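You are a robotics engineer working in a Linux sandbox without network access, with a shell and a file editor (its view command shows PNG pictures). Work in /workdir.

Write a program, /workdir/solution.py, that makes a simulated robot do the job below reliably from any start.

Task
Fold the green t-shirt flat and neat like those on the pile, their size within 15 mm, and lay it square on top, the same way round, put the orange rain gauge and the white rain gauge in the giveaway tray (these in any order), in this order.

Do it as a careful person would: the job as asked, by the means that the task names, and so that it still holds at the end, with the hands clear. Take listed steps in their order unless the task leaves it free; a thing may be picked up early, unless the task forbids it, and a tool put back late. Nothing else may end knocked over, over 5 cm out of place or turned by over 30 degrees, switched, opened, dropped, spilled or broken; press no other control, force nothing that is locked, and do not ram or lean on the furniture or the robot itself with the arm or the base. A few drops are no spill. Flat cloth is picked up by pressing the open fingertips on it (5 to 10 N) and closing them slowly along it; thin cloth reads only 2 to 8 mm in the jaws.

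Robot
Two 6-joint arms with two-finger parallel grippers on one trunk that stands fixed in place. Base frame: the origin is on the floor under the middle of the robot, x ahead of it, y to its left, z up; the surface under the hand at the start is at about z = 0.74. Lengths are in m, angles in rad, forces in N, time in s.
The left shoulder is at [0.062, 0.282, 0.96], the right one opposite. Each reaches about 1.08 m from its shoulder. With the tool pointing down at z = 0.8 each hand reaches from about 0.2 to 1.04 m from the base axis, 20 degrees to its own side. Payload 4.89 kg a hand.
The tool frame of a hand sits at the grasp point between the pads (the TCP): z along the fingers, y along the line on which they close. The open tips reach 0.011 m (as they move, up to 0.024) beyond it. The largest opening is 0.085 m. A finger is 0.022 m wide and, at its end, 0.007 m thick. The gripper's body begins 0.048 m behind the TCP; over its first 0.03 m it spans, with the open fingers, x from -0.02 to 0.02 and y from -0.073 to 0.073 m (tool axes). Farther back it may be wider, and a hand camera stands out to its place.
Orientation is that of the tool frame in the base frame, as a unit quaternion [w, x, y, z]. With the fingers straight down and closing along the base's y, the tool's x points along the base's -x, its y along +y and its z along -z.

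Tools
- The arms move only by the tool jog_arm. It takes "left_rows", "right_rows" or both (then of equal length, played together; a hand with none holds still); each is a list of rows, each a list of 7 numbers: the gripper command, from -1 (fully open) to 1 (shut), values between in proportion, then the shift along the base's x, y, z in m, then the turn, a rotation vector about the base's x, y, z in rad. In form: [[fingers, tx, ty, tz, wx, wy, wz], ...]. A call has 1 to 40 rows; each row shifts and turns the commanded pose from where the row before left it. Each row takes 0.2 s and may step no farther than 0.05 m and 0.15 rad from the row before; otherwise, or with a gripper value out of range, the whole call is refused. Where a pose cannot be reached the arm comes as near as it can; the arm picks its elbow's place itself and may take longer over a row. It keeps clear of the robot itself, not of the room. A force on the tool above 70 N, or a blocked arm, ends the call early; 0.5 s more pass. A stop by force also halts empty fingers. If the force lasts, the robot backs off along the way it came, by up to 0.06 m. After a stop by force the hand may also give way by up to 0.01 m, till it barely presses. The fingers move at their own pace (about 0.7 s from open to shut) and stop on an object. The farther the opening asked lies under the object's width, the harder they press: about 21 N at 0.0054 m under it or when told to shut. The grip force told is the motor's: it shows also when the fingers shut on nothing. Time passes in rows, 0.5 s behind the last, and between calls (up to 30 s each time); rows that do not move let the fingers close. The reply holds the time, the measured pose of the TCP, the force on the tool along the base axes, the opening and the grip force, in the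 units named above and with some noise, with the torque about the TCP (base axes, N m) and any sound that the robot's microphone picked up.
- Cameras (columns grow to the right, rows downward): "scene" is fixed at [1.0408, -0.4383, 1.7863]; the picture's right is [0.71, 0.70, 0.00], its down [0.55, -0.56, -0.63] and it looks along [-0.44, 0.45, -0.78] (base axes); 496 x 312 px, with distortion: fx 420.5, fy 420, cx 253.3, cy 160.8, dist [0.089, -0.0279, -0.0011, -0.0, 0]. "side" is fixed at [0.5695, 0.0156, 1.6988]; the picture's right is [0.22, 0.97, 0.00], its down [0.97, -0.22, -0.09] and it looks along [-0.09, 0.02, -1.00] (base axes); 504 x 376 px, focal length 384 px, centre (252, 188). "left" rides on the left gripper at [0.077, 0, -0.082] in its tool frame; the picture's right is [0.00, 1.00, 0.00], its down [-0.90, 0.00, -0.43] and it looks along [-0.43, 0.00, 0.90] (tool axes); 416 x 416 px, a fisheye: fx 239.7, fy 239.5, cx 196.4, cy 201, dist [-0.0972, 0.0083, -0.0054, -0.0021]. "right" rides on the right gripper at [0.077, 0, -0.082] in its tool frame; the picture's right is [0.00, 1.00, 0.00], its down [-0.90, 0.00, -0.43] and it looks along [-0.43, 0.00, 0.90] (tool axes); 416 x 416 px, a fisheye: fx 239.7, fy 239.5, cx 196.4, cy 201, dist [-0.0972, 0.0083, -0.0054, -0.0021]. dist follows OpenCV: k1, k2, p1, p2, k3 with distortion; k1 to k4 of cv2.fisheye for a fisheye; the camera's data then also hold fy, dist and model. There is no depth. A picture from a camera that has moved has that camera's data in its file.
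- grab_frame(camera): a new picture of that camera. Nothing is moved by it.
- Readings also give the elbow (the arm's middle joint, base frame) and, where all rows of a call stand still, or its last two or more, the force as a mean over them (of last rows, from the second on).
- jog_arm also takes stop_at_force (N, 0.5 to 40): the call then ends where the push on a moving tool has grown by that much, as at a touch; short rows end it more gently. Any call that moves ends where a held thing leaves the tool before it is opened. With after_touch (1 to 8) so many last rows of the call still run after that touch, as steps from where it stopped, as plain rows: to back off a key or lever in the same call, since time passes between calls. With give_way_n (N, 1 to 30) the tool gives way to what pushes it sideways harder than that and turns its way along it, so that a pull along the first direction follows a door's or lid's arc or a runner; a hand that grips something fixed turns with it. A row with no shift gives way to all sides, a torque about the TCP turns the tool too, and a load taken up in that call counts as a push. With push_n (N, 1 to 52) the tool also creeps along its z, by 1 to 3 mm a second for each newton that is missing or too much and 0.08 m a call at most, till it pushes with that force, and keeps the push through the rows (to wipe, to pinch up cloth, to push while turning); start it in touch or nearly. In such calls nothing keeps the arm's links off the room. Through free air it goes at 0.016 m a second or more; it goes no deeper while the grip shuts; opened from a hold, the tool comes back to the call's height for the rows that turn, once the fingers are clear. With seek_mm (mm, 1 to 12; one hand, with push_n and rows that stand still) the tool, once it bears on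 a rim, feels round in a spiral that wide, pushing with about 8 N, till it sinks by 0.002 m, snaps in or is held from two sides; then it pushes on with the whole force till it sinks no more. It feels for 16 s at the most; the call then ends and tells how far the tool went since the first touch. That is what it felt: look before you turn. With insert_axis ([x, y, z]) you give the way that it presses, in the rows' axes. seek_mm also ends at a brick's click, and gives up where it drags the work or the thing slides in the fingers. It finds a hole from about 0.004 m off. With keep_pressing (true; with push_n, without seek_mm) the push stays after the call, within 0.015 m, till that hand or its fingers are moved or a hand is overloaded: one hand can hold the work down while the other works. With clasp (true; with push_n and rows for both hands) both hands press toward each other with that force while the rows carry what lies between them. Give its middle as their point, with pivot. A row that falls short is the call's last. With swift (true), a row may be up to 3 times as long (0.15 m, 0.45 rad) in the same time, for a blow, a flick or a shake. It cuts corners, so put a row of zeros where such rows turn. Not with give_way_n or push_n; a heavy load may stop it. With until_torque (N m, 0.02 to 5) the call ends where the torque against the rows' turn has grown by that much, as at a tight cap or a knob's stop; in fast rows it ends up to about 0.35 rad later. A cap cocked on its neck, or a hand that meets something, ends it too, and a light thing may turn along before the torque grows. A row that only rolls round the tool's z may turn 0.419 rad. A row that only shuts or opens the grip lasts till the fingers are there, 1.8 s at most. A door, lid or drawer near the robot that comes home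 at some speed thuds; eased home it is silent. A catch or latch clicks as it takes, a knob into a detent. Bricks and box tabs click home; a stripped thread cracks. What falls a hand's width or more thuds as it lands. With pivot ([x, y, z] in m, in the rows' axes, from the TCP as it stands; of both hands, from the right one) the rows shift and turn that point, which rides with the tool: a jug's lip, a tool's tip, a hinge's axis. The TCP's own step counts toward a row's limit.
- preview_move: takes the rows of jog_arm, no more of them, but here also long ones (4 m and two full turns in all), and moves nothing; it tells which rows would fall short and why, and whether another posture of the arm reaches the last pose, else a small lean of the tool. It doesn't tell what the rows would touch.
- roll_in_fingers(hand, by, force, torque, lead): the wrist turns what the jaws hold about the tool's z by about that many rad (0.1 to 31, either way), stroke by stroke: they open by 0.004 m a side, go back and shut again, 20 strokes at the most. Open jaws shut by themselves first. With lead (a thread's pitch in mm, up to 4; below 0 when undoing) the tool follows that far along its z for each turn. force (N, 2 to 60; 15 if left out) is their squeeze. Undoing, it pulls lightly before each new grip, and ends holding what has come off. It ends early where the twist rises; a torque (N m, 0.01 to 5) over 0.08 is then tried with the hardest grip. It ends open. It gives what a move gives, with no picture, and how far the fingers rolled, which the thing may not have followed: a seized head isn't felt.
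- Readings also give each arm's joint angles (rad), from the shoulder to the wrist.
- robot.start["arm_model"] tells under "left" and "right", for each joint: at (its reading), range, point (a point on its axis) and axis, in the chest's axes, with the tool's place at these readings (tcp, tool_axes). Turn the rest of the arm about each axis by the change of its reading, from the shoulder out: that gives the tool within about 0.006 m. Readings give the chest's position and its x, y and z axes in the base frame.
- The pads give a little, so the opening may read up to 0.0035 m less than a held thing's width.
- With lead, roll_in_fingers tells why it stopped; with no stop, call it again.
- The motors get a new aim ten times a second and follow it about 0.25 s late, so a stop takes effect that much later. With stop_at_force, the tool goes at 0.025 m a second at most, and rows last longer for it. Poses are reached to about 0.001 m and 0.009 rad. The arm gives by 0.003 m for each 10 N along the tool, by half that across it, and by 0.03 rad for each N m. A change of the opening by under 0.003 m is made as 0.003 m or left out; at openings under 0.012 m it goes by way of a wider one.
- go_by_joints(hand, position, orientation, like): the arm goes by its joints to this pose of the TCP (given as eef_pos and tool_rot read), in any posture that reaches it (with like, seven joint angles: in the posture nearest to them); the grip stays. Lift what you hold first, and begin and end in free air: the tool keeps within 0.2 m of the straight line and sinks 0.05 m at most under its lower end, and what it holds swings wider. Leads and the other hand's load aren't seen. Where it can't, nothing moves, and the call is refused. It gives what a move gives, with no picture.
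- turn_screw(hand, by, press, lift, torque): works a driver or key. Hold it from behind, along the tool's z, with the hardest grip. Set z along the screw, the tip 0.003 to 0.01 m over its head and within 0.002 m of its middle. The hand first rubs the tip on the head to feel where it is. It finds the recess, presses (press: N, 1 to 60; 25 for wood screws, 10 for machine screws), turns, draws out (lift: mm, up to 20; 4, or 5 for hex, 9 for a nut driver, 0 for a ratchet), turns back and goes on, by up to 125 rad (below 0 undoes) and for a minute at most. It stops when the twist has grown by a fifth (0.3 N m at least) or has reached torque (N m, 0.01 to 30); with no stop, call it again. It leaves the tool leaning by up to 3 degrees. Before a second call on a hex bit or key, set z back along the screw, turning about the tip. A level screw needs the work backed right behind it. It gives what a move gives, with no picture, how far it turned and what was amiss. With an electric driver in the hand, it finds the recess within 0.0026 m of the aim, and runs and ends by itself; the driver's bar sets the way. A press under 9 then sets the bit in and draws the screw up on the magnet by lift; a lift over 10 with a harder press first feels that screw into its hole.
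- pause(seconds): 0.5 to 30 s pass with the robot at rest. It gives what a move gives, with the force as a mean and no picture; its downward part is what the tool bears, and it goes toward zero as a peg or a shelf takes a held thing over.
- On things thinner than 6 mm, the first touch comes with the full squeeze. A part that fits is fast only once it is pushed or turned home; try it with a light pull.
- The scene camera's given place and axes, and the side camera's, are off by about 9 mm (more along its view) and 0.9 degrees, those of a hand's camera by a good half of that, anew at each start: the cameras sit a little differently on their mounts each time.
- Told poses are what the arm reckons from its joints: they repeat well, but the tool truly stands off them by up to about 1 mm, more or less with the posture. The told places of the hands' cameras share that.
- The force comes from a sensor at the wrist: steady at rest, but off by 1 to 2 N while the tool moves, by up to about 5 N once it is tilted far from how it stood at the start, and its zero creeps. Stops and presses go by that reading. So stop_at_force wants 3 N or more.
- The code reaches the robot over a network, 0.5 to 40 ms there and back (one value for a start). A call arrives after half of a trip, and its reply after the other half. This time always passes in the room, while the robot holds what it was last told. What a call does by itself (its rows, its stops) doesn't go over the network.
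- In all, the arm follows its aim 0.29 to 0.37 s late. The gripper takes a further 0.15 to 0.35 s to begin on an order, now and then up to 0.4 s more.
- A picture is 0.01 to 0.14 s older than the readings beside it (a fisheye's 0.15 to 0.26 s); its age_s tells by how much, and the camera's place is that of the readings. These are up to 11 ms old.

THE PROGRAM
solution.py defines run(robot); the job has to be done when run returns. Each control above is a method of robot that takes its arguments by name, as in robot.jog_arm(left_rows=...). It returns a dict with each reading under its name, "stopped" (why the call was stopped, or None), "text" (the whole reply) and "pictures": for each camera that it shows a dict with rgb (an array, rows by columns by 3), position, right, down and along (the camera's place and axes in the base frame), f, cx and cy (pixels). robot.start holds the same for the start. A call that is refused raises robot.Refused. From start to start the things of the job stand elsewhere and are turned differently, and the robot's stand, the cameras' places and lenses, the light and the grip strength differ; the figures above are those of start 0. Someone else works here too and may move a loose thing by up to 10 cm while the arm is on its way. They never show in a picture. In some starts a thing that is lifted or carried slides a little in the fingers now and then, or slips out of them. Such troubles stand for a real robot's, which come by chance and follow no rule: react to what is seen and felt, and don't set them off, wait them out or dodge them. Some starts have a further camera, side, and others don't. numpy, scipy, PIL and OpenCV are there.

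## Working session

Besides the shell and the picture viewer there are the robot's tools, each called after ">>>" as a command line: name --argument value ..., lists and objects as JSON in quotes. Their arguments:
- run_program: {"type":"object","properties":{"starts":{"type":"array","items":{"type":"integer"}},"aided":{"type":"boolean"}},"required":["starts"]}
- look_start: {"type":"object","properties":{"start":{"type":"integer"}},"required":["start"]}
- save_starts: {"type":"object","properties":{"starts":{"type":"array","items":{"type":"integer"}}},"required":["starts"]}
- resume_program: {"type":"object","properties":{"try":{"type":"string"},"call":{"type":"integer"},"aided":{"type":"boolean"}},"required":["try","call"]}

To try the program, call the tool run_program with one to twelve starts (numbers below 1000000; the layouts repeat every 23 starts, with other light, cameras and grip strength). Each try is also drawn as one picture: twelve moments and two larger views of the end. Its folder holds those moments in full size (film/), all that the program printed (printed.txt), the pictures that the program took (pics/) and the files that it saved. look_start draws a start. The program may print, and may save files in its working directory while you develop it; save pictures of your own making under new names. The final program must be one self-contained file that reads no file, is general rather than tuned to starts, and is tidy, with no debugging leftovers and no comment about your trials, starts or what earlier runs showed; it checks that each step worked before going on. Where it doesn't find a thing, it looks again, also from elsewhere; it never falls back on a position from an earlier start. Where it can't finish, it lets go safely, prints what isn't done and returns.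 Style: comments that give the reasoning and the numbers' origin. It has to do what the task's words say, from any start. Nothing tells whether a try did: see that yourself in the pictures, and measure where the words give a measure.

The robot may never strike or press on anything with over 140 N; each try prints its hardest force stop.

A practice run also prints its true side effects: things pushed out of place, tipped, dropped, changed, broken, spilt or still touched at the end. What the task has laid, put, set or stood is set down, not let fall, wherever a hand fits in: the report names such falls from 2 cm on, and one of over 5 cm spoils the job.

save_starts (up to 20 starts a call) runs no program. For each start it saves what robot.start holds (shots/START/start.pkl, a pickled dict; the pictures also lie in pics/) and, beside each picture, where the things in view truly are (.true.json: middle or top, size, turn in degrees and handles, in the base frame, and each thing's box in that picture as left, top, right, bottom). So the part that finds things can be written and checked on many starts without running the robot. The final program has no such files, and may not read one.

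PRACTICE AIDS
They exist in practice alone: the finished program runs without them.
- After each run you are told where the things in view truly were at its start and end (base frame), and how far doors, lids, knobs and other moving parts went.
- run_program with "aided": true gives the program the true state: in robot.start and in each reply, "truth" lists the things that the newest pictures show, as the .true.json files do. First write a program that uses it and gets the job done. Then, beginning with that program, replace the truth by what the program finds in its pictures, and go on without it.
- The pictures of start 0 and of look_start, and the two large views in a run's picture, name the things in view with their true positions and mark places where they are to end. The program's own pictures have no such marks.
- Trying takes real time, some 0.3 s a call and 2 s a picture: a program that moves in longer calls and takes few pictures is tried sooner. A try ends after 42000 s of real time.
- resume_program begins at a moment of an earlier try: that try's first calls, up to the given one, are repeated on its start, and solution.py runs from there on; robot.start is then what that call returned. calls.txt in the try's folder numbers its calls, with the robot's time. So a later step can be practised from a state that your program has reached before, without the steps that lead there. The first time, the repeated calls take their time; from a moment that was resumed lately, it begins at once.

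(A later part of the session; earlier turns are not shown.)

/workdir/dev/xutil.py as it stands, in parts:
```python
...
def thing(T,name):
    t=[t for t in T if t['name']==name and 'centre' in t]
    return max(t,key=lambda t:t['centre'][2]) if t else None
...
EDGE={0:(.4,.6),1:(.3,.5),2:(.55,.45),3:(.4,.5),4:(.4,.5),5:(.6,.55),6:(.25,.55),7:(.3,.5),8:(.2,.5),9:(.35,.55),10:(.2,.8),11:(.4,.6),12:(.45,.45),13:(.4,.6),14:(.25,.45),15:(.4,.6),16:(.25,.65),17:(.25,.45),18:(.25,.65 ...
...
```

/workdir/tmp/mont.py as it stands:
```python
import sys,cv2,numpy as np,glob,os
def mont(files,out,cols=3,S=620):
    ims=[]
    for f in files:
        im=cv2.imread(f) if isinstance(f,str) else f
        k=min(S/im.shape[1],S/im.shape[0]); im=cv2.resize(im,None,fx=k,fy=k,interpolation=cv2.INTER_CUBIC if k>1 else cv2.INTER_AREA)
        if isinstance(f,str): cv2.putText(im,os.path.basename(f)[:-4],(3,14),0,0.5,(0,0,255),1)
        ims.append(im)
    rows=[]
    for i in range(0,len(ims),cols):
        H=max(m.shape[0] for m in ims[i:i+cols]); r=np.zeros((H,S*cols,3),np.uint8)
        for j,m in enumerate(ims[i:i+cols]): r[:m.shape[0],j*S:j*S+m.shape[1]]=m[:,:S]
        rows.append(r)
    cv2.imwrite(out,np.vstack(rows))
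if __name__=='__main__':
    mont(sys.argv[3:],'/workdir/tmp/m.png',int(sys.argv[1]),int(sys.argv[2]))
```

```bash
cd /workdir; cat dev/base.py; cat dev/xutil.py; cat solution.py
```

```text
import time
import cv2
import numpy as np
from scipy.spatial.transform import Rotation, Slerp

HANDS = ("left", "right")
SIDE = {"left": 1.0, "right": -1.0}
OTHER = {"left": "right", "right": "left"}
UP = np.array([0.0, 0.0, 1.0])
MAX_OPENING = 0.085
ROW_TIME = 0.2

# Arm geometry, read off robot.start["arm_model"].
BASE = {h: np.array([0.06, 0.42 * SIDE[h], 0.96]) for h in HANDS}
UPPER_ARM, FOREARM, WRIST_OFFSET, WRIST_LINK, TOOL_LENGTH = 0.425, 0.392, 0.134, 0.1, 0.242
JOINT_LOW = np.array([-2.967, -1.658, 0.035, -1.152, -2.967, -3.054])
JOINT_HIGH = np.array([2.967, 1.955, 2.862, 4.765, 2.967, 3.054])
FINGERS_DOWN = Rotation.from_quat([0, 1, 0, 0])


def unit(v):
    v = np.asarray(v, float)
    return v / (np.linalg.norm(v) + 1e-12)


def heading(angle):
    return np.array([np.cos(angle), np.sin(angle)])


def angle_of(v):
    return float(np.arctan2(v[1], v[0]))


def wrap(angle):
    return (angle + np.pi) % (2 * np.pi) - np.pi


def at(xy, z):
    return np.array([xy[0], xy[1], z], float)


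def tool_rotation(yaw, lean=0.0, toward=0.0):
    """Fingers down, turned by yaw, then leaned so that they point `lean` rad toward a heading."""
    axis = np.array([np.sin(toward), -np.cos(toward), 0.0])
    return Rotation.from_rotvec(axis * lean) * Rotation.from_euler("z", yaw) * FINGERS_DOWN


def arm_posture(hand, position, rotation, flipped=False):
    """Joint angles and (elbow, wrist, wrist end) of the elbow-up posture, or None if out of reach."""
    side, axes = SIDE[hand], rotation.as_matrix()
    end = position - TOOL_LENGTH * axes[:, 2] - BASE[hand]
    radius = np.hypot(end[0], end[1])
    if radius < WRIST_OFFSET + 0.02:
        return None
    pan = angle_of(end) + side * np.arcsin(WRIST_OFFSET / radius)
    out, across = at(heading(pan), 0), at(heading(pan + np.pi / 2), 0)
    link = unit(np.cross(axes[:, 2], across)) * (-1 if flipped else 1)
    wrist = end - WRIST_LINK * link
    r, z = wrist @ out, wrist[2]
    cosine = (r * r + z * z - UPPER_ARM ** 2 - FOREARM ** 2) / (2 * UPPER_ARM * FOREARM)
    if abs(cosine) > 1:
        return None
    bend = np.arccos(cosine)
    lift = np.arctan2(r, z) - np.arctan2(FOREARM * np.sin(bend), UPPER_ARM + FOREARM * cosine)
    pitch = np.arctan2(-link[2], link @ out)
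    q4 = (lift + bend - pitch + 1.35) % (2 * np.pi) - 1.35
    q5 = wrap(np.pi / 2 + side * np.arctan2(axes[:, 2] @ across, axes[:, 2] @ np.cross(across, link)))
    q6 = side * np.arctan2(-axes[:, 1] @ link, -axes[:, 0] @ link)
    joints = np.array([-side * pan, lift, bend, q4, q5, q6])
    elbow = UPPER_ARM * (np.sin(lift) * out + np.cos(lift) * UP)
    return joints, BASE[hand] + np.array([elbow, r * out + z * UP, end])


def pose(position, yaw=0.0, lean=(0.0, 0.0)):
    """A tool pose as six numbers: place, yaw (not wrapped) and the lean as a horizontal vector."""
    return np.array([*position, yaw, *lean], float)


def rotation_of(p):
    return tool_rotation(p[3], np.hypot(p[4], p[5]), angle_of(p[4:]))


def shifted(p, dx=0.0, dy=0.0, dz=0.0):
    return p + np.array([dx, dy, dz, 0, 0, 0])


def outward(hand, xy):
    """Heading of the arm's plane when its tool is over xy."""
    d = np.asarray(xy[:2]) - BASE[hand][:2]
    return angle_of(d) + SIDE[hand] * np.arcsin(WRIST_OFFSET / max(np.linalg.norm(d), 0.2))


def reachable(hand, p, bend=0.3):
    found = arm_posture(hand, p[:3], rotation_of(p))
    if found is None:
        return False
    q = found[0]
    return bool(q[2] > bend and np.all(q > JOINT_LOW + 0.06) and np.all(q < JOINT_HIGH - 0.06)
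                and abs(p[3] - outward(hand, p)) < 3.2)


def leaned(hand, position, yaw, most=1.6):
    """The pose with the least outward lean that the arm reaches."""
    for lean in np.arange(0, most, 0.04):
        p = pose(position, yaw, lean * heading(outward(hand, position)))
        if reachable(hand, p):
            return p
    return None


def project(cam, points):
    d = np.asarray(points, float) - cam["position"]
    x, y, z = d @ cam["right"], d @ cam["down"], d @ cam["along"]
    k = cam.get("dist", np.zeros(5))
    if cam.get("model") == "fisheye":
        r = np.hypot(x, y) + 1e-12
        t = np.arctan2(r, z)
        ok, t2 = t < 1.0, t * t
        scale = t * (1 + t2 * (k[0] + t2 * (k[1] + t2 * (k[2] + t2 * k[3])))) / r
        u, v = x * scale, y * scale
    else:
        u, v = x / np.maximum(z, 1e-3), y / np.maximum(z, 1e-3)
        r2 = u * u + v * v
        ok, scale = (z > 0.05) & (r2 < 1.5), 1 + r2 * (k[0] + r2 * (k[1] + r2 * k[4]))
        u, v = (u * scale + 2 * k[2] * u * v + k[3] * (r2 + 2 * u * u),
                v * scale + k[2] * (r2 + 2 * v * v) + 2 * k[3] * u * v)
    return np.stack([np.where(ok, cam["cx"] + cam["f"] * u, -9),
                     np.where(ok, cam["cy"] + cam.get("fy", cam["f"]) * v, -9)], -1)


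class Grid:
    """A raster on the table, drawn as the robot sees it: ahead is up, left is left."""

    def __init__(self, x0, x1, y0, y1, step):
        self.corner, self.step = np.array([x1, y1]), step
        self.shape = (int(round((x1 - x0) / step)), int(round((y1 - y0) / step)))
        self.xy = self.corner - step * np.moveaxis(np.indices(self.shape), 0, -1)

    def pixel(self, xy):
        return ((self.corner - np.asarray(xy)[..., :2]) / self.step)[..., ::-1]

    def place(self, pixel):
        return self.corner - self.step * np.asarray(pixel, float)[..., ::-1]

    def view(self, cam, z, image=None):
        uv = project(cam, np.dstack([self.xy, np.full(self.shape, z)])).astype(np.float32)
        return cv2.remap(cam["rgb"] if image is None else image, uv[..., 0], uv[..., 1], cv2.INTER_LINEAR)


def green(rgb):
    r, g, b = np.moveaxis(rgb.astype(np.float32), -1, 0)
    return (g > 1.5 * b + 4) & (g > 1.05 * r)


class Arms:
    def __init__(self, robot):
        self.robot, self.state = robot, robot.start
        self.opening = {h: robot.start[h + "_grip_width"] for h in HANDS}
        self.yaw = {h: 0.0 for h in HANDS}
        self.verbose = True

    def rotation(self, hand):
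        w, x, y, z = self.state[hand + "_tool_rot"]
        return Rotation.from_quat([x, y, z, w])

    def pose(self, hand):
        rotation = self.rotation(hand)
        z = rotation.apply(UP)
        lean = np.arccos(np.clip(-z[2], -1, 1)) * unit(z[:2])
        upright = tool_rotation(0, np.linalg.norm(lean), angle_of(lean))
        yaw = -(upright.inv() * rotation).as_rotvec()[2]
        joints = self.state[hand + "_joint angles"]
        near = SIDE[hand] * (joints[6] - joints[0])
        return pose(self.state[hand + "_eef_pos"], near + wrap(yaw - near), lean)

    def width(self, hand):
        return self.state[hand + "_grip_width"]

    def force(self, hand):
        return np.array(self.state[hand + "_wrist_force"])

    def jog(self, rows, **options):
        t, c = time.time(), self.state["clock"]
        self.state = self.robot.jog_arm(**{h + "_rows": np.array(r).tolist() for h, r in rows.items()}, **options)
        if self.verbose:
            print("  jog t=%.1f (%.1f, real %.0f)" % (self.state["clock"], self.state["clock"] - c, time.time() - t),
                  *["%s %s F%s w%.4f" % (h[0], self.pose(h).round(3), self.force(h), self.width(h)) for h in rows],
                  (self.state["stopped"] or "")[:90], flush=True)
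        return self.state["stopped"]

    def move(self, *steps, speed=0.24, **options):
        """Steps are dicts: a pose under a hand's name, an opening under "left_grip" or "right_grip",
        and "speed" or a least "time". Returns the reason of a stop, or None."""
        hands = [h for h in HANDS if any(h in s or h + "_grip" in s for s in steps)]
        now = {h: self.pose(h) for h in hands}
        opening = dict(self.opening)
        rows, asked = {h: [] for h in hands}, []
        stretch = 3 if options.get("swift") else 1
        for step in steps:
            goal = {h: step.get(h, now[h]) for h in hands}
            pace = min(step.get("speed", speed) * ROW_TIME, 0.049 * stretch)
            count = max([1, step.get("time", 0) / ROW_TIME - 1e-6]
                        + [np.linalg.norm((goal[h] - now[h])[:3]) / pace for h in hands]
                        + [np.linalg.norm((goal[h] - now[h])[3:]) / (0.14 * stretch) for h in hands])
            count = int(np.ceil(count))
            before = dict(opening)
            for i in range(count):
                for h in hands:
                    a, b = (now[h] + (goal[h] - now[h]) * k / count for k in (i, i + 1))
                    target = step.get(h + "_grip", before[h])
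                    opening[h] = before[h] + (target - before[h]) * (i + 1) / count if step.get("ramp") else target
                    turn = (rotation_of(b) * rotation_of(a).inv()).as_rotvec()
                    rows[h].append([np.clip(1 - 2 * opening[h] / MAX_OPENING, -1, 1), *(b - a)[:3], *turn])
                asked.append(dict(opening))
            now = goal
        for first in range(0, len(asked), 40):
            self.opening = asked[min(first + 40, len(asked)) - 1]
            stopped = self.jog({h: rows[h][first:first + 40] for h in hands}, **options)
            if stopped:
                return stopped
        return None

    def picture(self, camera):
        reply = self.robot.grab_frame(camera=camera)
        self.truth = reply.get("truth")
        cam = dict(reply["pictures"][camera])
        for key in ("position", "right", "down", "along"):
            cam[key] = np.array(cam[key], float)
        return cam
import os,pickle
from base import *
np.set_printoptions(precision=3,suppress=True,linewidth=220)
Z=0.74
import sys
def logto(): sys.stdout=open('log.txt','w',buffering=1)
def start_no(): return int(os.getcwd().split('start')[-1].split('_')[0])
def thing(T,name):
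    t=[t for t in T if t['name']==name and 'centre' in t]
    return max(t,key=lambda t:t['centre'][2]) if t else None
def shirt(a,tag=''):
    t=thing(a.truth,'green t-shirt')
    if t: print('SHIRT',tag,'open',t['lies_open'],'own',t['own_corners'],'neck',t['neck'],'top',t['top_z'],{k:v for k,v in t.items() if k not in('name','centre','corners','own_corners','neck','top_z','lies_open','box')},flush=True)
    return t
cnt=[0]
def save(tag,rgb):
    cnt[0]+=1; cv2.imwrite('v%02d_%s.png'%(cnt[0],tag),rgb[:,:,::-1])
def survey(a):
    a.move({'right':pose([0.68,-0.45,1.2]),'left':pose([0.68,0.25,1.2])})
    return pickle.load(open('/workdir/dev/layouts.pkl','rb'))[start_no()%23]
EDGE={0:(.4,.6),1:(.3,.5),2:(.55,.45),3:(.4,.5),4:(.4,.5),5:(.6,.55),6:(.25,.55),7:(.3,.5),8:(.2,.5),9:(.35,.55),10:(.2,.8),11:(.4,.6),12:(.45,.45),13:(.4,.6),14:(.25,.45),15:(.4,.6),16:(.25,.65),17:(.25,.45),18:(.25,.65),19:(.65,.45),20:(.6,.8),21:(.35,.55),22:(.55,.45)}
def carry(a,h,src,dst,z,y0,y1,w):
    p,q=leaned(h,at(src,z),y0),leaned(h,at(dst,z),y1)
    if p[4:].any() or q[4:].any():
        l=max(p[4:],q[4:],key=np.linalg.norm); p[4:]=l; q[4:]=l
    a.move({h:shifted(p,dz=0.15),h+'_grip':w},{h:shifted(p,dz=0.03)},{h:p,'speed':0.1})
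    a.move({h+'_grip':0,'time':0.2})
    if a.width(h)<0.001: a.move({h+'_grip':w},{h:shifted(p,dz=0.25)}); return False
    a.move({h:shifted(p,dz=0.13)},{h:shifted(q,dz=0.13)},{h:shifted(q,dz=0.02)},{h:shifted(q,dz=0.001),'speed':0.05})
    a.move({h+'_grip':w,'time':0.4},{h:shifted(q,dz=0.15)}); return True
def clear(a,T):
    near,left=EDGE[start_no()%23]
    for i,n in enumerate(('orange rain gauge','white rain gauge')):
        c=thing(T,n)['centre']
        for k in range(3):
            if carry(a,'left',c,(near+0.30+0.1*i,left-0.05),0.82,0,0,0.07): break
            a.picture('left'); c=(thing(a.truth,n) or thing(T,n))['centre']
    t=thing(T,'giveaway tray'); y=wrap(2*np.radians(t['yaw']+90))/2   # long side along y when y=0
    n=heading(y); g=np.array(t['centre'][:2])-0.062*n
    carry(a,'left',g,(near+0.11,left-0.075+0.062),0.785,y+np.pi/2,0,0.03)
def tipz(w): return 0.024-0.013*(w/0.085)**2.5
def pinch(a,P,w=0.04,push=7,rows=4):
    """P: hand-> pose with z = surface"""
    a.move({**{h:shifted(p,dz=0.09) for h,p in P.items()},**{h+'_grip':w for h in P}},{h:shifted(p,dz=tipz(w)+0.012) for h,p in P.items()})
    a.move({**{h+'_grip':w for h in P},'time':0.8},push_n=push)
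    a.move({**{h+'_grip':0 for h in P},'time':0.2*rows,'ramp':True},push_n=push)
import sys; sys.path.insert(0,'/workdir/dev')
from xutil import *
CFG={9:dict(v=1,d=0.30,w=0.04),32:dict(v=2,d=0.40,w=0.04),55:dict(v=3,d=0.30,w=0.04),3:dict(v=2,d=0.25,w=0.03),26:dict(v=3,d=0.35,w=0.03),21:dict(v=1,d=0.35,w=0.05)}
def half(y): return wrap(2*y)/2
def run(robot):
    logto(); a=Arms(robot); S=start_no(); near,left=EDGE[S%23]; C=CFG[S]
    T=survey(a); clear(a,T)
    pile=np.array(thing(T,'folded green t-shirt')['centre'][:2])
    G=Grid(near-0.05,near+0.7,-0.5,0.45,0.0015); X=near+0.27; Y=-0.05
    def top(h,tag):
        cam=a.picture(h); t=shirt(a,tag); v=G.view(cam,Z+0.004); m=green(v)&(np.linalg.norm(G.xy-pile,axis=-1)>0.2)
        if t:
            for p,n in zip(t['own_corners']+[t['neck']],'ABDCN'): cv2.putText(v,n,tuple(int(k) for k in G.pixel(p)),0,0.4,(255,0,0),1); cv2.circle(v,tuple(int(k) for k in G.pixel(p)),2,(255,0,0),-1)
        save(tag,v)
        return cv2.morphologyEx(m.astype('u1'),cv2.MORPH_OPEN,np.ones((3,3)))>0,t
    def look(tag,x=None,y=Y,z=1.15):
        x=X+0.1 if x is None else x
        a.move({**{h:pose(at(a.pose(h),max(a.pose(h)[2],0.86)),*[a.pose(h)[3]],a.pose(h)[4:]) for h in HANDS}},{'left':pose([X-0.05,y+0.4,1.05]),'right':leaned('right',np.array([x,y,z]),0),'right_grip':0.085,'speed':0.5},swift=True)
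        return top('right',tag)
    def pinch(P,w,v=C['v'],extra=0.0):
        up={h:shifted(p,dz=0.07) for h,p in P.items()}; g=lambda w:{h+'_grip':w for h in P}
        hi={h:shifted(p,dz=0.13) for h,p in P.items()}
        low={h:shifted(p,dz=0.0225+extra) for h,p in P.items()}
        pre=[{**hi,**g(w),'speed':0.45},{h:shifted(p,dz=0.04+extra) for h,p in P.items()}]
        if v==1: a.move(*pre,{**low,'time':0.4},{**g(0)},swift=True)
        if v==2: a.move(*pre,{**{h:shifted(p,dz=-0.0005) for h,p in low.items()},'time':0.4},{**{h:shifted(p,dz=0.001) for h,p in low.items()},**g(0),'ramp':True,'time':1.2},{**g(0),'time':0.4},swift=True)
        if v==3:
            a.move(*pre,{**{h:shifted(p,dz=0.001) for h,p in low.items()},'time':0.4},swift=True); a.move({**g(w),'time':0.4},{**g(0)},push_n=7)
    def tip_of(m,d):
        P=G.xy[m]; tip=P[np.argmax(P@d)]; Q=P[np.linalg.norm(P-tip,axis=1)<0.04]; return tip,unit(Q.mean(0)-tip)
    c=thing(T,'green t-shirt')['centre']
    m,t=look('heap',c[0]+0.05,c[1],1.05); P=G.xy[m]; c=P.mean(0); Q=P[P[:,1]>c[1]]; tip,d=tip_of(m,unit(Q[np.argmax(np.linalg.norm(Q-c,axis=1))]-c))
    yaw=half(angle_of(d)); yaw+=np.pi if yaw<-0.8 else 0
    pinch({'right':pose(at(tip+0.016*d,Z),yaw)},0.045); save('pinch',a.picture('right')['rgb'])
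    a.move({'right':shifted(a.pose('right'),dz=0.15)},{'right':leaned('right',at((X,Y+0.05),1.36),0),'left':pose([X-0.05,0.45,1.05]),'speed':0.4},{'time':0.6},{'right':pose([X,Y-0.33,0.98]),'left':pose([X+0.05,Y+0.1,1.1]),'speed':0.3},swift=True)
    m,t=top('left','tail'); tip,d=tip_of(m,np.array([0,1.]))
    yaw=half(angle_of(d)); yaw-=np.pi if yaw>0.8 else 0
    pinch({'left':pose(at(tip+0.02*d,Z),yaw)},0.045); save('pinch',a.picture('left')['rgb'])
    two=lambda x,z,d:{h:leaned(h,np.array([x,Y+SIDE[h]*d/2,z]),0) for h in HANDS}
    a.move({'left':shifted(a.pose('left'),dz=0.1)},{**two(X+0.15,1.16,C['d']),'speed':0.3},{'time':0.6},swift=True)
    a.picture('scene'); shirt(a,'slack')
    a.move({**two(X+0.15,1.08,C['d'])},{**two(X-0.15,Z+0.05,C['d'])},{'left_grip':0.04,'right_grip':0.04},{**two(X-0.15,0.86,C['d'])})
    m,t=look('diag')
    for rep in range(2):
        O=np.array(t['own_corners'])[:,:2]; pts=sorted(O[:2],key=lambda p:-p[1]); Pm=G.xy[m]; P={}
        if np.linalg.norm(pts[0]-pts[1])<0.16: print('too close'); return
        for h,p in zip(HANDS,pts):
            d=unit(Pm[np.linalg.norm(Pm-p,axis=1)<0.04].mean(0)-p); P[h]=leaned(h,at(p+0.018*d,Z),half(angle_of(d)))
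        pinch(P,0.045)
        a.move({h:shifted(a.pose(h),dz=0.1) for h in HANDS},{**two(X+0.22,1.27,0.26),'speed':0.35},swift=True)
        a.move(two(X+0.22,1.27,0.38),stop_at_force=3); a.picture('scene'); shirt(a,'hem')
        d=a.pose('left')[1]-a.pose('right')[1]-0.01; print('dist',d)
        if min(a.width(h) for h in HANDS)<0.001: print('lost'); return
        a.move({**two(X+0.22,1.22,d)},{**two(near+0.12,Z+0.07,d)},{**two(near+0.06,Z+0.035,d),'speed':0.12},{'left_grip':0.04,'right_grip':0.04},{**two(near+0.06,0.86,d)})
        m,t=look('flat')
        if t['lies_open']>0.8: break
    else: return
    look('flatnear',z=1.05)
    def frame(t):
        O=np.array(t['own_corners'])[:,:2]; o=O[:2].mean(0); u=unit(np.array(t['neck'][:2])-o); return O,o,u,np.array([-u[1],u[0]])
    O,o,u,n=frame(t); w=C['w']
    def arc(P,Q,H,steps=6):
        out=[]
        for k in range(1,steps+1):
            f=(1-np.cos(np.pi*k/steps))/2
            out.append({h:shifted(P[h]+(Q[h]-P[h])*f,dz=H[h]*np.sin(np.pi*k/steps)) for h in P})
        return out
    for s,far in((1,'left'),(-1,'right')):
        O=np.array(t['own_corners'])[:,:2]; hem=max(O[:2],key=lambda p:s*p@n); slv=max(O[2:],key=lambda p:s*p@n); nr=OTHER[far]
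        g={nr:hem+0.02*u-s*n*0.01,far:slv-0.02*u-s*n*0.012}; yaw=angle_of(u)
        P={h:leaned(h,at(p,Z),yaw) for h,p in g.items()}; pinch(P,w)
        P={h:a.pose(h) for h in HANDS}; dist={h:s*(g[h]-o)@n-0.10 for h in HANDS}; print('flap',dist)
        Q={h:shifted(P[h],*(-2*s*n*dist[h]),0.012) for h in HANDS}
        a.move(*arc(P,Q,{h:0.6*dist[h] for h in HANDS}),speed=0.15); save('fold',a.picture(far)['rgb'])
        a.move({'left_grip':0.03,'right_grip':0.03},{h:shifted(Q[h],dz=0.08) for h in HANDS})
        m,t=look('side')
    Pm=G.xy[m]; g={}
    for h in HANDS:
        p=Pm[np.argmax(Pm@(u+SIDE[h]*n))]; g[h]=p-0.015*u-SIDE[h]*n*0.02
    pinch({h:leaned(h,at(p,Z),angle_of(u)+SIDE[h]*-np.pi/2*-1) for h,p in g.items()},0.05,extra=0.002)
    P={h:a.pose(h) for h in HANDS}; L=np.mean([(g[h]-o)@u for h in HANDS])
    Q={h:pose(at(g[h]-(L-0.02)*u,Z+0.045),P[h][3]) for h in HANDS}
    a.move(*arc(P,Q,{h:0.15 for h in HANDS},8),speed=0.2)
    a.move({'left_grip':0.035,'right_grip':0.035},{h:shifted(Q[h],dz=0.08) for h in HANDS})
    m,t=look('half',x=near+0.25,z=1.05); save('scene',a.picture('scene')['rgb'])
```

```bash
cd /workdir; ls runs/011_start9 runs/011_start21; cat tmp/rows.py; python tmp/rows.py 011 330 heap,tail,diag
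```

```text
runs/011_start21:
calls.txt
film
film.png
log.txt
pics
printed.txt
solution.py
v01_heap.png
v02_pinch.png
v03_tail.png
v04_pinch.png
v05_diag.png
v06_flat.png
v07_flat.png

runs/011_start9:
calls.txt
film
film.png
log.txt
pics
printed.txt
solution.py
v01_heap.png
v02_pinch.png
v03_tail.png
v04_pinch.png
v05_diag.png
v06_flat.png
import sys,glob; sys.path.insert(0,'/workdir/tmp')
from mont import mont
import numpy as np
run,size,keys=sys.argv[1],int(sys.argv[2]),sys.argv[3].split(',')
dirs=sorted(glob.glob(f'/workdir/runs/{run}_start*'),key=lambda d:int(d.split('start')[-1]))
if len(sys.argv)>4: dirs=[d for d in dirs if d.split('start')[-1] in sys.argv[4].split(',')]
F=[[x for x in sorted(glob.glob(d+'/v*.png')) if any(k in x.split('/')[-1] for k in keys)] for d in dirs]
n=max(map(len,F)); print([d.split('start')[-1] for d in dirs])
if n<=2: mont([x for f in F for x in f],'/workdir/tmp/m.png',max(1,1950//size),size)
else: mont([x for f in F for x in f+[np.zeros((10,size,3),'u1')]*(n-len(f))],'/workdir/tmp/m.png',n,size)
['3', '9', '21', '26', '32', '55']
```

View /workdir/tmp/m.png

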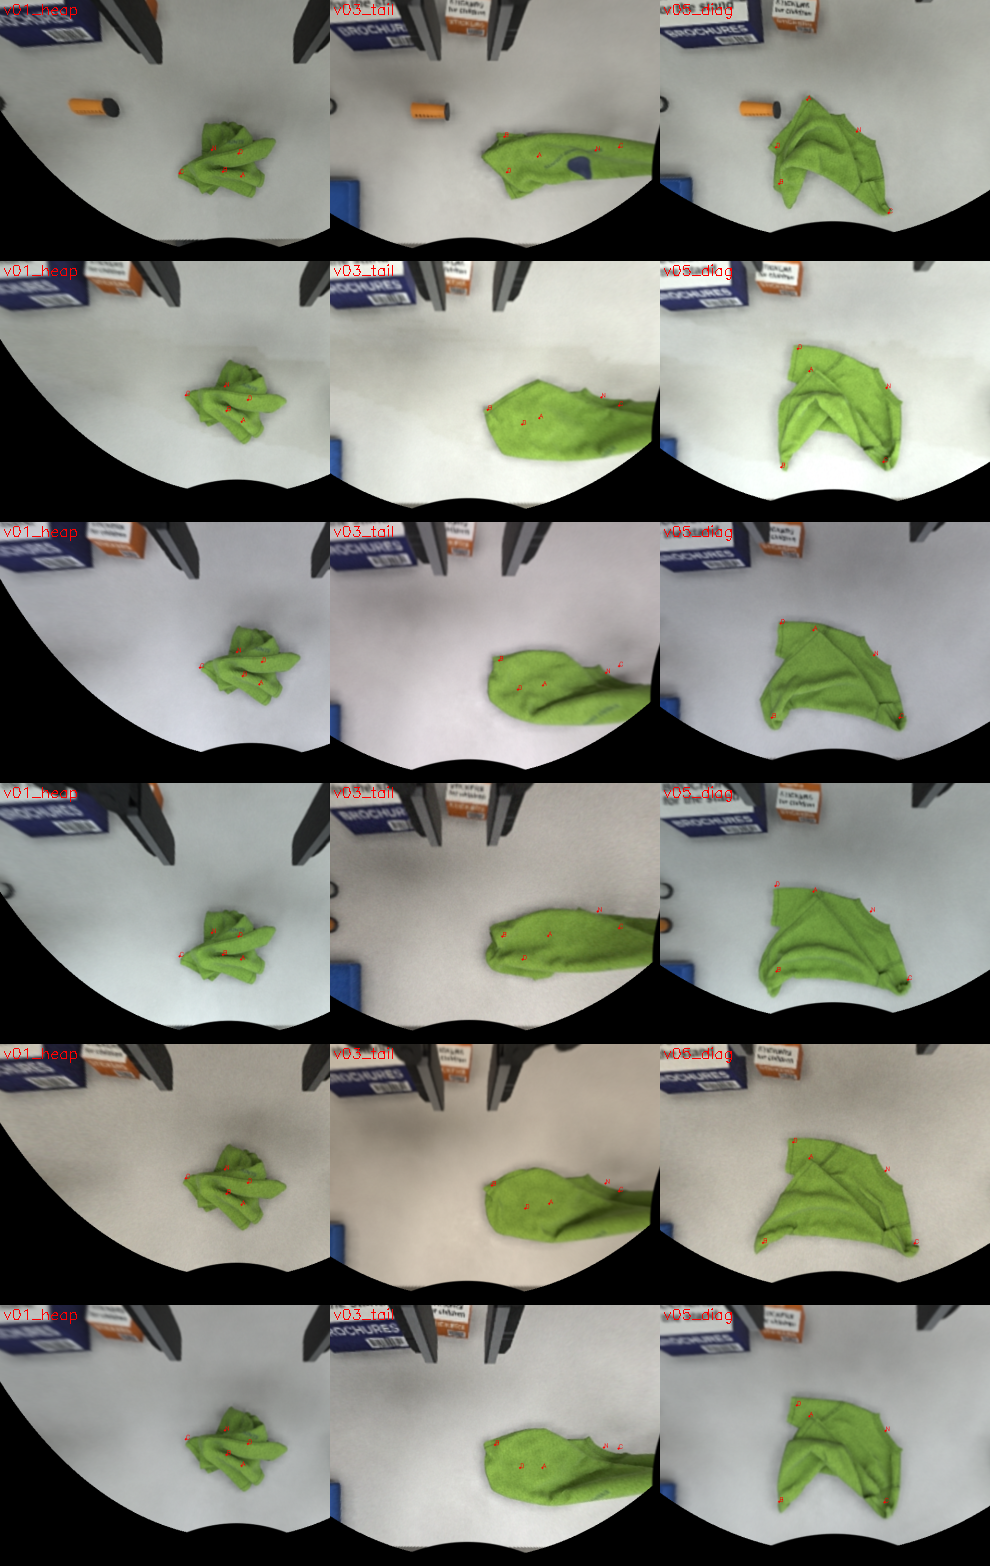

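```bash
cd /workdir; grep SHIRT runs/011_start26/log.txt | cut -c1-330; python -c "
import pickle,sys
sys.path.insert(0,'dev')
from xutil import *
L=pickle.load(open('dev/layouts.pkl','rb'))
for k in range(23):
    T=L[k]; f=lambda n:(np.round(thing(T,n)['centre'][:2],2).tolist() if thing(T,n) else None)
    print(k,EDGE[k],'pile',f('folded green t-shirt'),thing(T,'folded green t-shirt')['yaw'],'heap',f('green t-shirt'),'tray',f('giveaway tray'),thing(T,'giveaway tray')['yaw'],'or',f('orange rain gauge'),'wh',f('white rain gauge'))
print([t['name'] for t in L[0]])
"; python -c "
import cv2
a=cv2.imread('/workdir/runs/011_start26/v05_diag.png'); print(a.shape)
b=cv2.imread('/workdir/runs/011_start32/v05_diag.png')
import numpy as np
cv2.imwrite('/workdir/tmp/m.png',np.hstack([cv2.resize(x[170:450,160:520],None,fx=2.5,fy=2.5,interpolation=cv2.INTER_CUBIC) for x in (a,b)]))"
```

```text
SHIRT heap open 0.2 own [[0.592, -0.243, 0.746], [0.606, -0.191, 0.742], [0.658, -0.236, 0.741], [0.601, -0.066, 0.747]] neck [0.669, -0.159, 0.742] top 0.82 {}
SHIRT tail open 0.33 own [[0.66, -0.178, 0.757], [0.658, -0.045, 0.741], [0.592, -0.104, 0.741], [0.682, -0.381, 0.953]] neck [0.73, -0.32, 0.742] top 0.969 {}
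SHIRT slack open 0.19 own [[0.85, 0.027, 0.865], [0.834, 0.117, 1.086], [0.833, 0.136, 0.86], [0.833, -0.226, 1.135]] neck [0.819, -0.138, 0.899] top 1.157 {}
SHIRT diag open 0.51 own [[0.787, 0.008, 0.755], [0.558, 0.115, 0.742], [0.804, 0.118, 0.741], [0.534, -0.264, 0.754]] neck [0.731, -0.156, 0.742] top 0.794 {}
SHIRT hem open 0.13 own [[0.909, -0.18, 1.27], [0.898, 0.077, 1.173], [0.959, -0.147, 1.181], [0.827, -0.139, 0.894]] neck [0.945, -0.203, 1.104] top 1.275 {}
SHIRT flat open 0.37 own [[0.447, -0.182, 0.779], [0.498, 0.079, 0.742], [0.54, -0.157, 0.761], [0.686, -0.14, 0.742]] neck [0.577, -0.213, 0.743] top 0.792 {}
SHIRT hem open 0.15 own [[0.883, -0.169, 1.26], [0.917, 0.092, 1.263], [0.961, -0.189, 1.186], [0.874, -0.177, 0.873]] neck [0.928, -0.245, 1.131] top 1.279 {}
SHIRT flat open 0.42 own [[0.441, -0.155, 0.771], [0.476, 0.089, 0.762], [0.535, -0.193, 0.762], [0.696, -0.188, 0.741]] neck [0.557, -0.26, 0.745] top 0.784 {}
0 (0.4, 0.6) pile [0.65, -0.53] -67.0 heap [0.68, -0.09] tray [0.5, 0.25] -96.0 or [0.68, 0.16] wh [0.75, 0.27]
1 (0.3, 0.5) pile [0.51, -0.61] -94.0 heap [0.56, -0.25] tray [0.42, 0.16] -102.0 or [0.58, 0.08] wh [0.73, 0.2]
2 (0.55, 0.45) pile [0.86, -0.69] -117.0 heap [0.83, -0.38] tray [0.77, 0.02] -89.0 or [0.94, 0.06] wh [0.9, -0.09]
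3 (0.4, 0.5) pile [0.64, -0.7] -64.0 heap [0.64, -0.21] tray [0.52, 0.14] -73.0 or [0.77, 0.05] wh [0.67, 0.14]
4 (0.4, 0.5) pile [0.69, -0.65] -109.0 heap [0.61, -0.26] tray [0.52, 0.16] -72.0 or [0.79, 0.04] wh [0.78, 0.2]
5 (0.6, 0.55) pile [0.93, -0.56] -93.0 heap [0.92, -0.19] tray [0.77, 0.08] -77.0 or [0.75, 0.37] wh [0.92, 0.32]
6 (0.25, 0.55) pile [0.48, -0.56] -97.0 heap [0.55, -0.25] tray [0.45, 0.11] -96.0 or [0.67, -0.05] wh [0.62, 0.26]
7 (0.3, 0.5) pile [0.6, -0.58] -110.0 heap [0.6, -0.24] tray [0.47, 0.04] -98.0 or [0.62, 0.08] wh [0.8, 0.16]
8 (0.2, 0.5) pile [0.47, -0.72] -67.0 heap [0.48, -0.21] tray [0.5, 0.22] 179.0 or [0.67, -0.02] wh [0.57, -0.04]
9 (0.35, 0.55) pile [0.57, -0.65] -74.0 heap [0.64, -0.23] tray [0.49, 0.09] -119.0 or [0.72, 0.09] wh [0.53, 0.25]
10 (0.2, 0.8) pile [0.47, -0.32] -69.0 heap [0.45, 0.09] tray [0.35, 0.32] -111.0 or [0.52, 0.21] wh [0.64, 0.34]
11 (0.4, 0.6) pile [0.68, -0.5] -69.0 heap [0.66, -0.22] tray [0.52, 0.24] -109.0 or [0.78, 0.16] wh [0.67, 0.31]
12 (0.45, 0.45) pile [0.63, -0.78] -90.0 heap [0.75, -0.28] tray [0.61, 0.15] -80.0 or [0.81, 0.27] wh [0.78, -0.01]
13 (0.4, 0.6) pile [0.65, -0.49] -105.0 heap [0.7, -0.14] tray [0.51, 0.25] -82.0 or [0.88, 0.15] wh [0.78, 0.22]
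14 (0.25, 0.45) pile [0.5, -0.65] -68.0 heap [0.56, -0.32] tray [0.47, -0.03] -143.0 or [0.7, 0.02] wh [0.47, 0.2]
15 (0.4, 0.6) pile [0.68, -0.47] -62.0 heap [0.66, -0.18] tray [0.68, 0.1] 94.0 or [0.7, 0.24] wh [0.6, 0.36]
16 (0.25, 0.65) pile [0.54, -0.5] -112.0 heap [0.56, -0.12] tray [0.34, 0.24] -90.0 or [0.53, 0.19] wh [0.7, 0.25]
17 (0.25, 0.45) pile [0.57, -0.77] -101.0 heap [0.52, -0.36] tray [0.42, 0.05] 144.0 or [0.7, 0.06] wh [0.68, 0.14]
18 (0.25, 0.65) pile [0.44, -0.55] -82.0 heap [0.53, -0.15] tray [0.4, 0.2] -102.0 or [0.6, 0.3] wh [0.63, 0.11]
19 (0.65, 0.45) pile [0.93, -0.69] -71.0 heap [0.95, -0.34] tray [0.81, -0.06] 168.0 or [0.79, 0.14] wh [0.9, 0.11]
20 (0.6, 0.8) pile [0.93, -0.37] -97 heap [0.89, 0.09] tray [0.72, 0.46] -90.0 or [0.77, 0.3] wh [0.92, 0.44]
21 (0.35, 0.55) pile [0.54, -0.67] -82.0 heap [0.64, -0.27] tray [0.56, 0.09] -61.0 or [0.69, 0.32] wh [0.7, 0.24]
22 (0.55, 0.45) pile [0.8, -0.72] -109.0 heap [0.83, -0.38] tray [0.73, -0.02] 48.0 or [0.89, -0.0] wh [0.79, 0.17]
['green t-shirt', 'orange rain gauge', 'giveaway tray', 'white rain gauge', 'giveaway tray', 'folded green t-shirt', 'folded green t-shirt', 'folded green t-shirt', 'green t-shirt', 'orange rain gauge', 'giveaway tray', 'white rain gauge', 'giveaway tray', 'folded green t-shirt', 'folded green t-shirt', 'folded green t-shirt', 'green t-shirt', 'orange rain gauge', 'giveaway tray', 'white rain gauge', 'giveaway tray', 'green t-shirt', 'orange rain gauge', 'giveaway tray', 'white rain gauge', 'green t-shirt', 'orange rain gauge', 'giveaway tray', 'white rain gauge', 'giveaway tray', 'folded green t-shirt', 'folded green t-shirt', 'folded green t-shirt', 'green t-shirt', 'orange rain gauge', 'giveaway tray', 'white rain gauge', 'giveaway tray', 'folded green t-shirt',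 'folded green t-shirt', 'folded green t-shirt', 'green t-shirt', 'orange rain gauge', 'giveaway tray', 'white rain gauge', 'giveaway tray', 'folded green t-shirt', 'folded green t-shirt', 'folded green t-shirt', 'green t-shirt', 'orange rain gauge', 'giveaway tray', 'white rain gauge', 'giveaway tray', 'folded green t-shirt', 'folded green t-shirt', 'folded green t-shirt', 'green t-shirt', 'orange rain gauge', 'giveaway tray', 'white rain gauge', 'giveaway tray', 'folded green t-shirt', 'green t-shirt', 'orange rain gauge', 'giveaway tray', 'white rain gauge', 'giveaway tray', 'folded green t-shirt', 'green t-shirt', 'orange rain gauge', 'giveaway tray', 'white rain gauge', 'giveaway tray', 'folded green t-shirt', 'green t-shirt', 'orange rain gauge', 'giveaway tray', 'white rain gauge', 'giveaway tray', 'folded green t-shirt']
(500, 633, 3)
```

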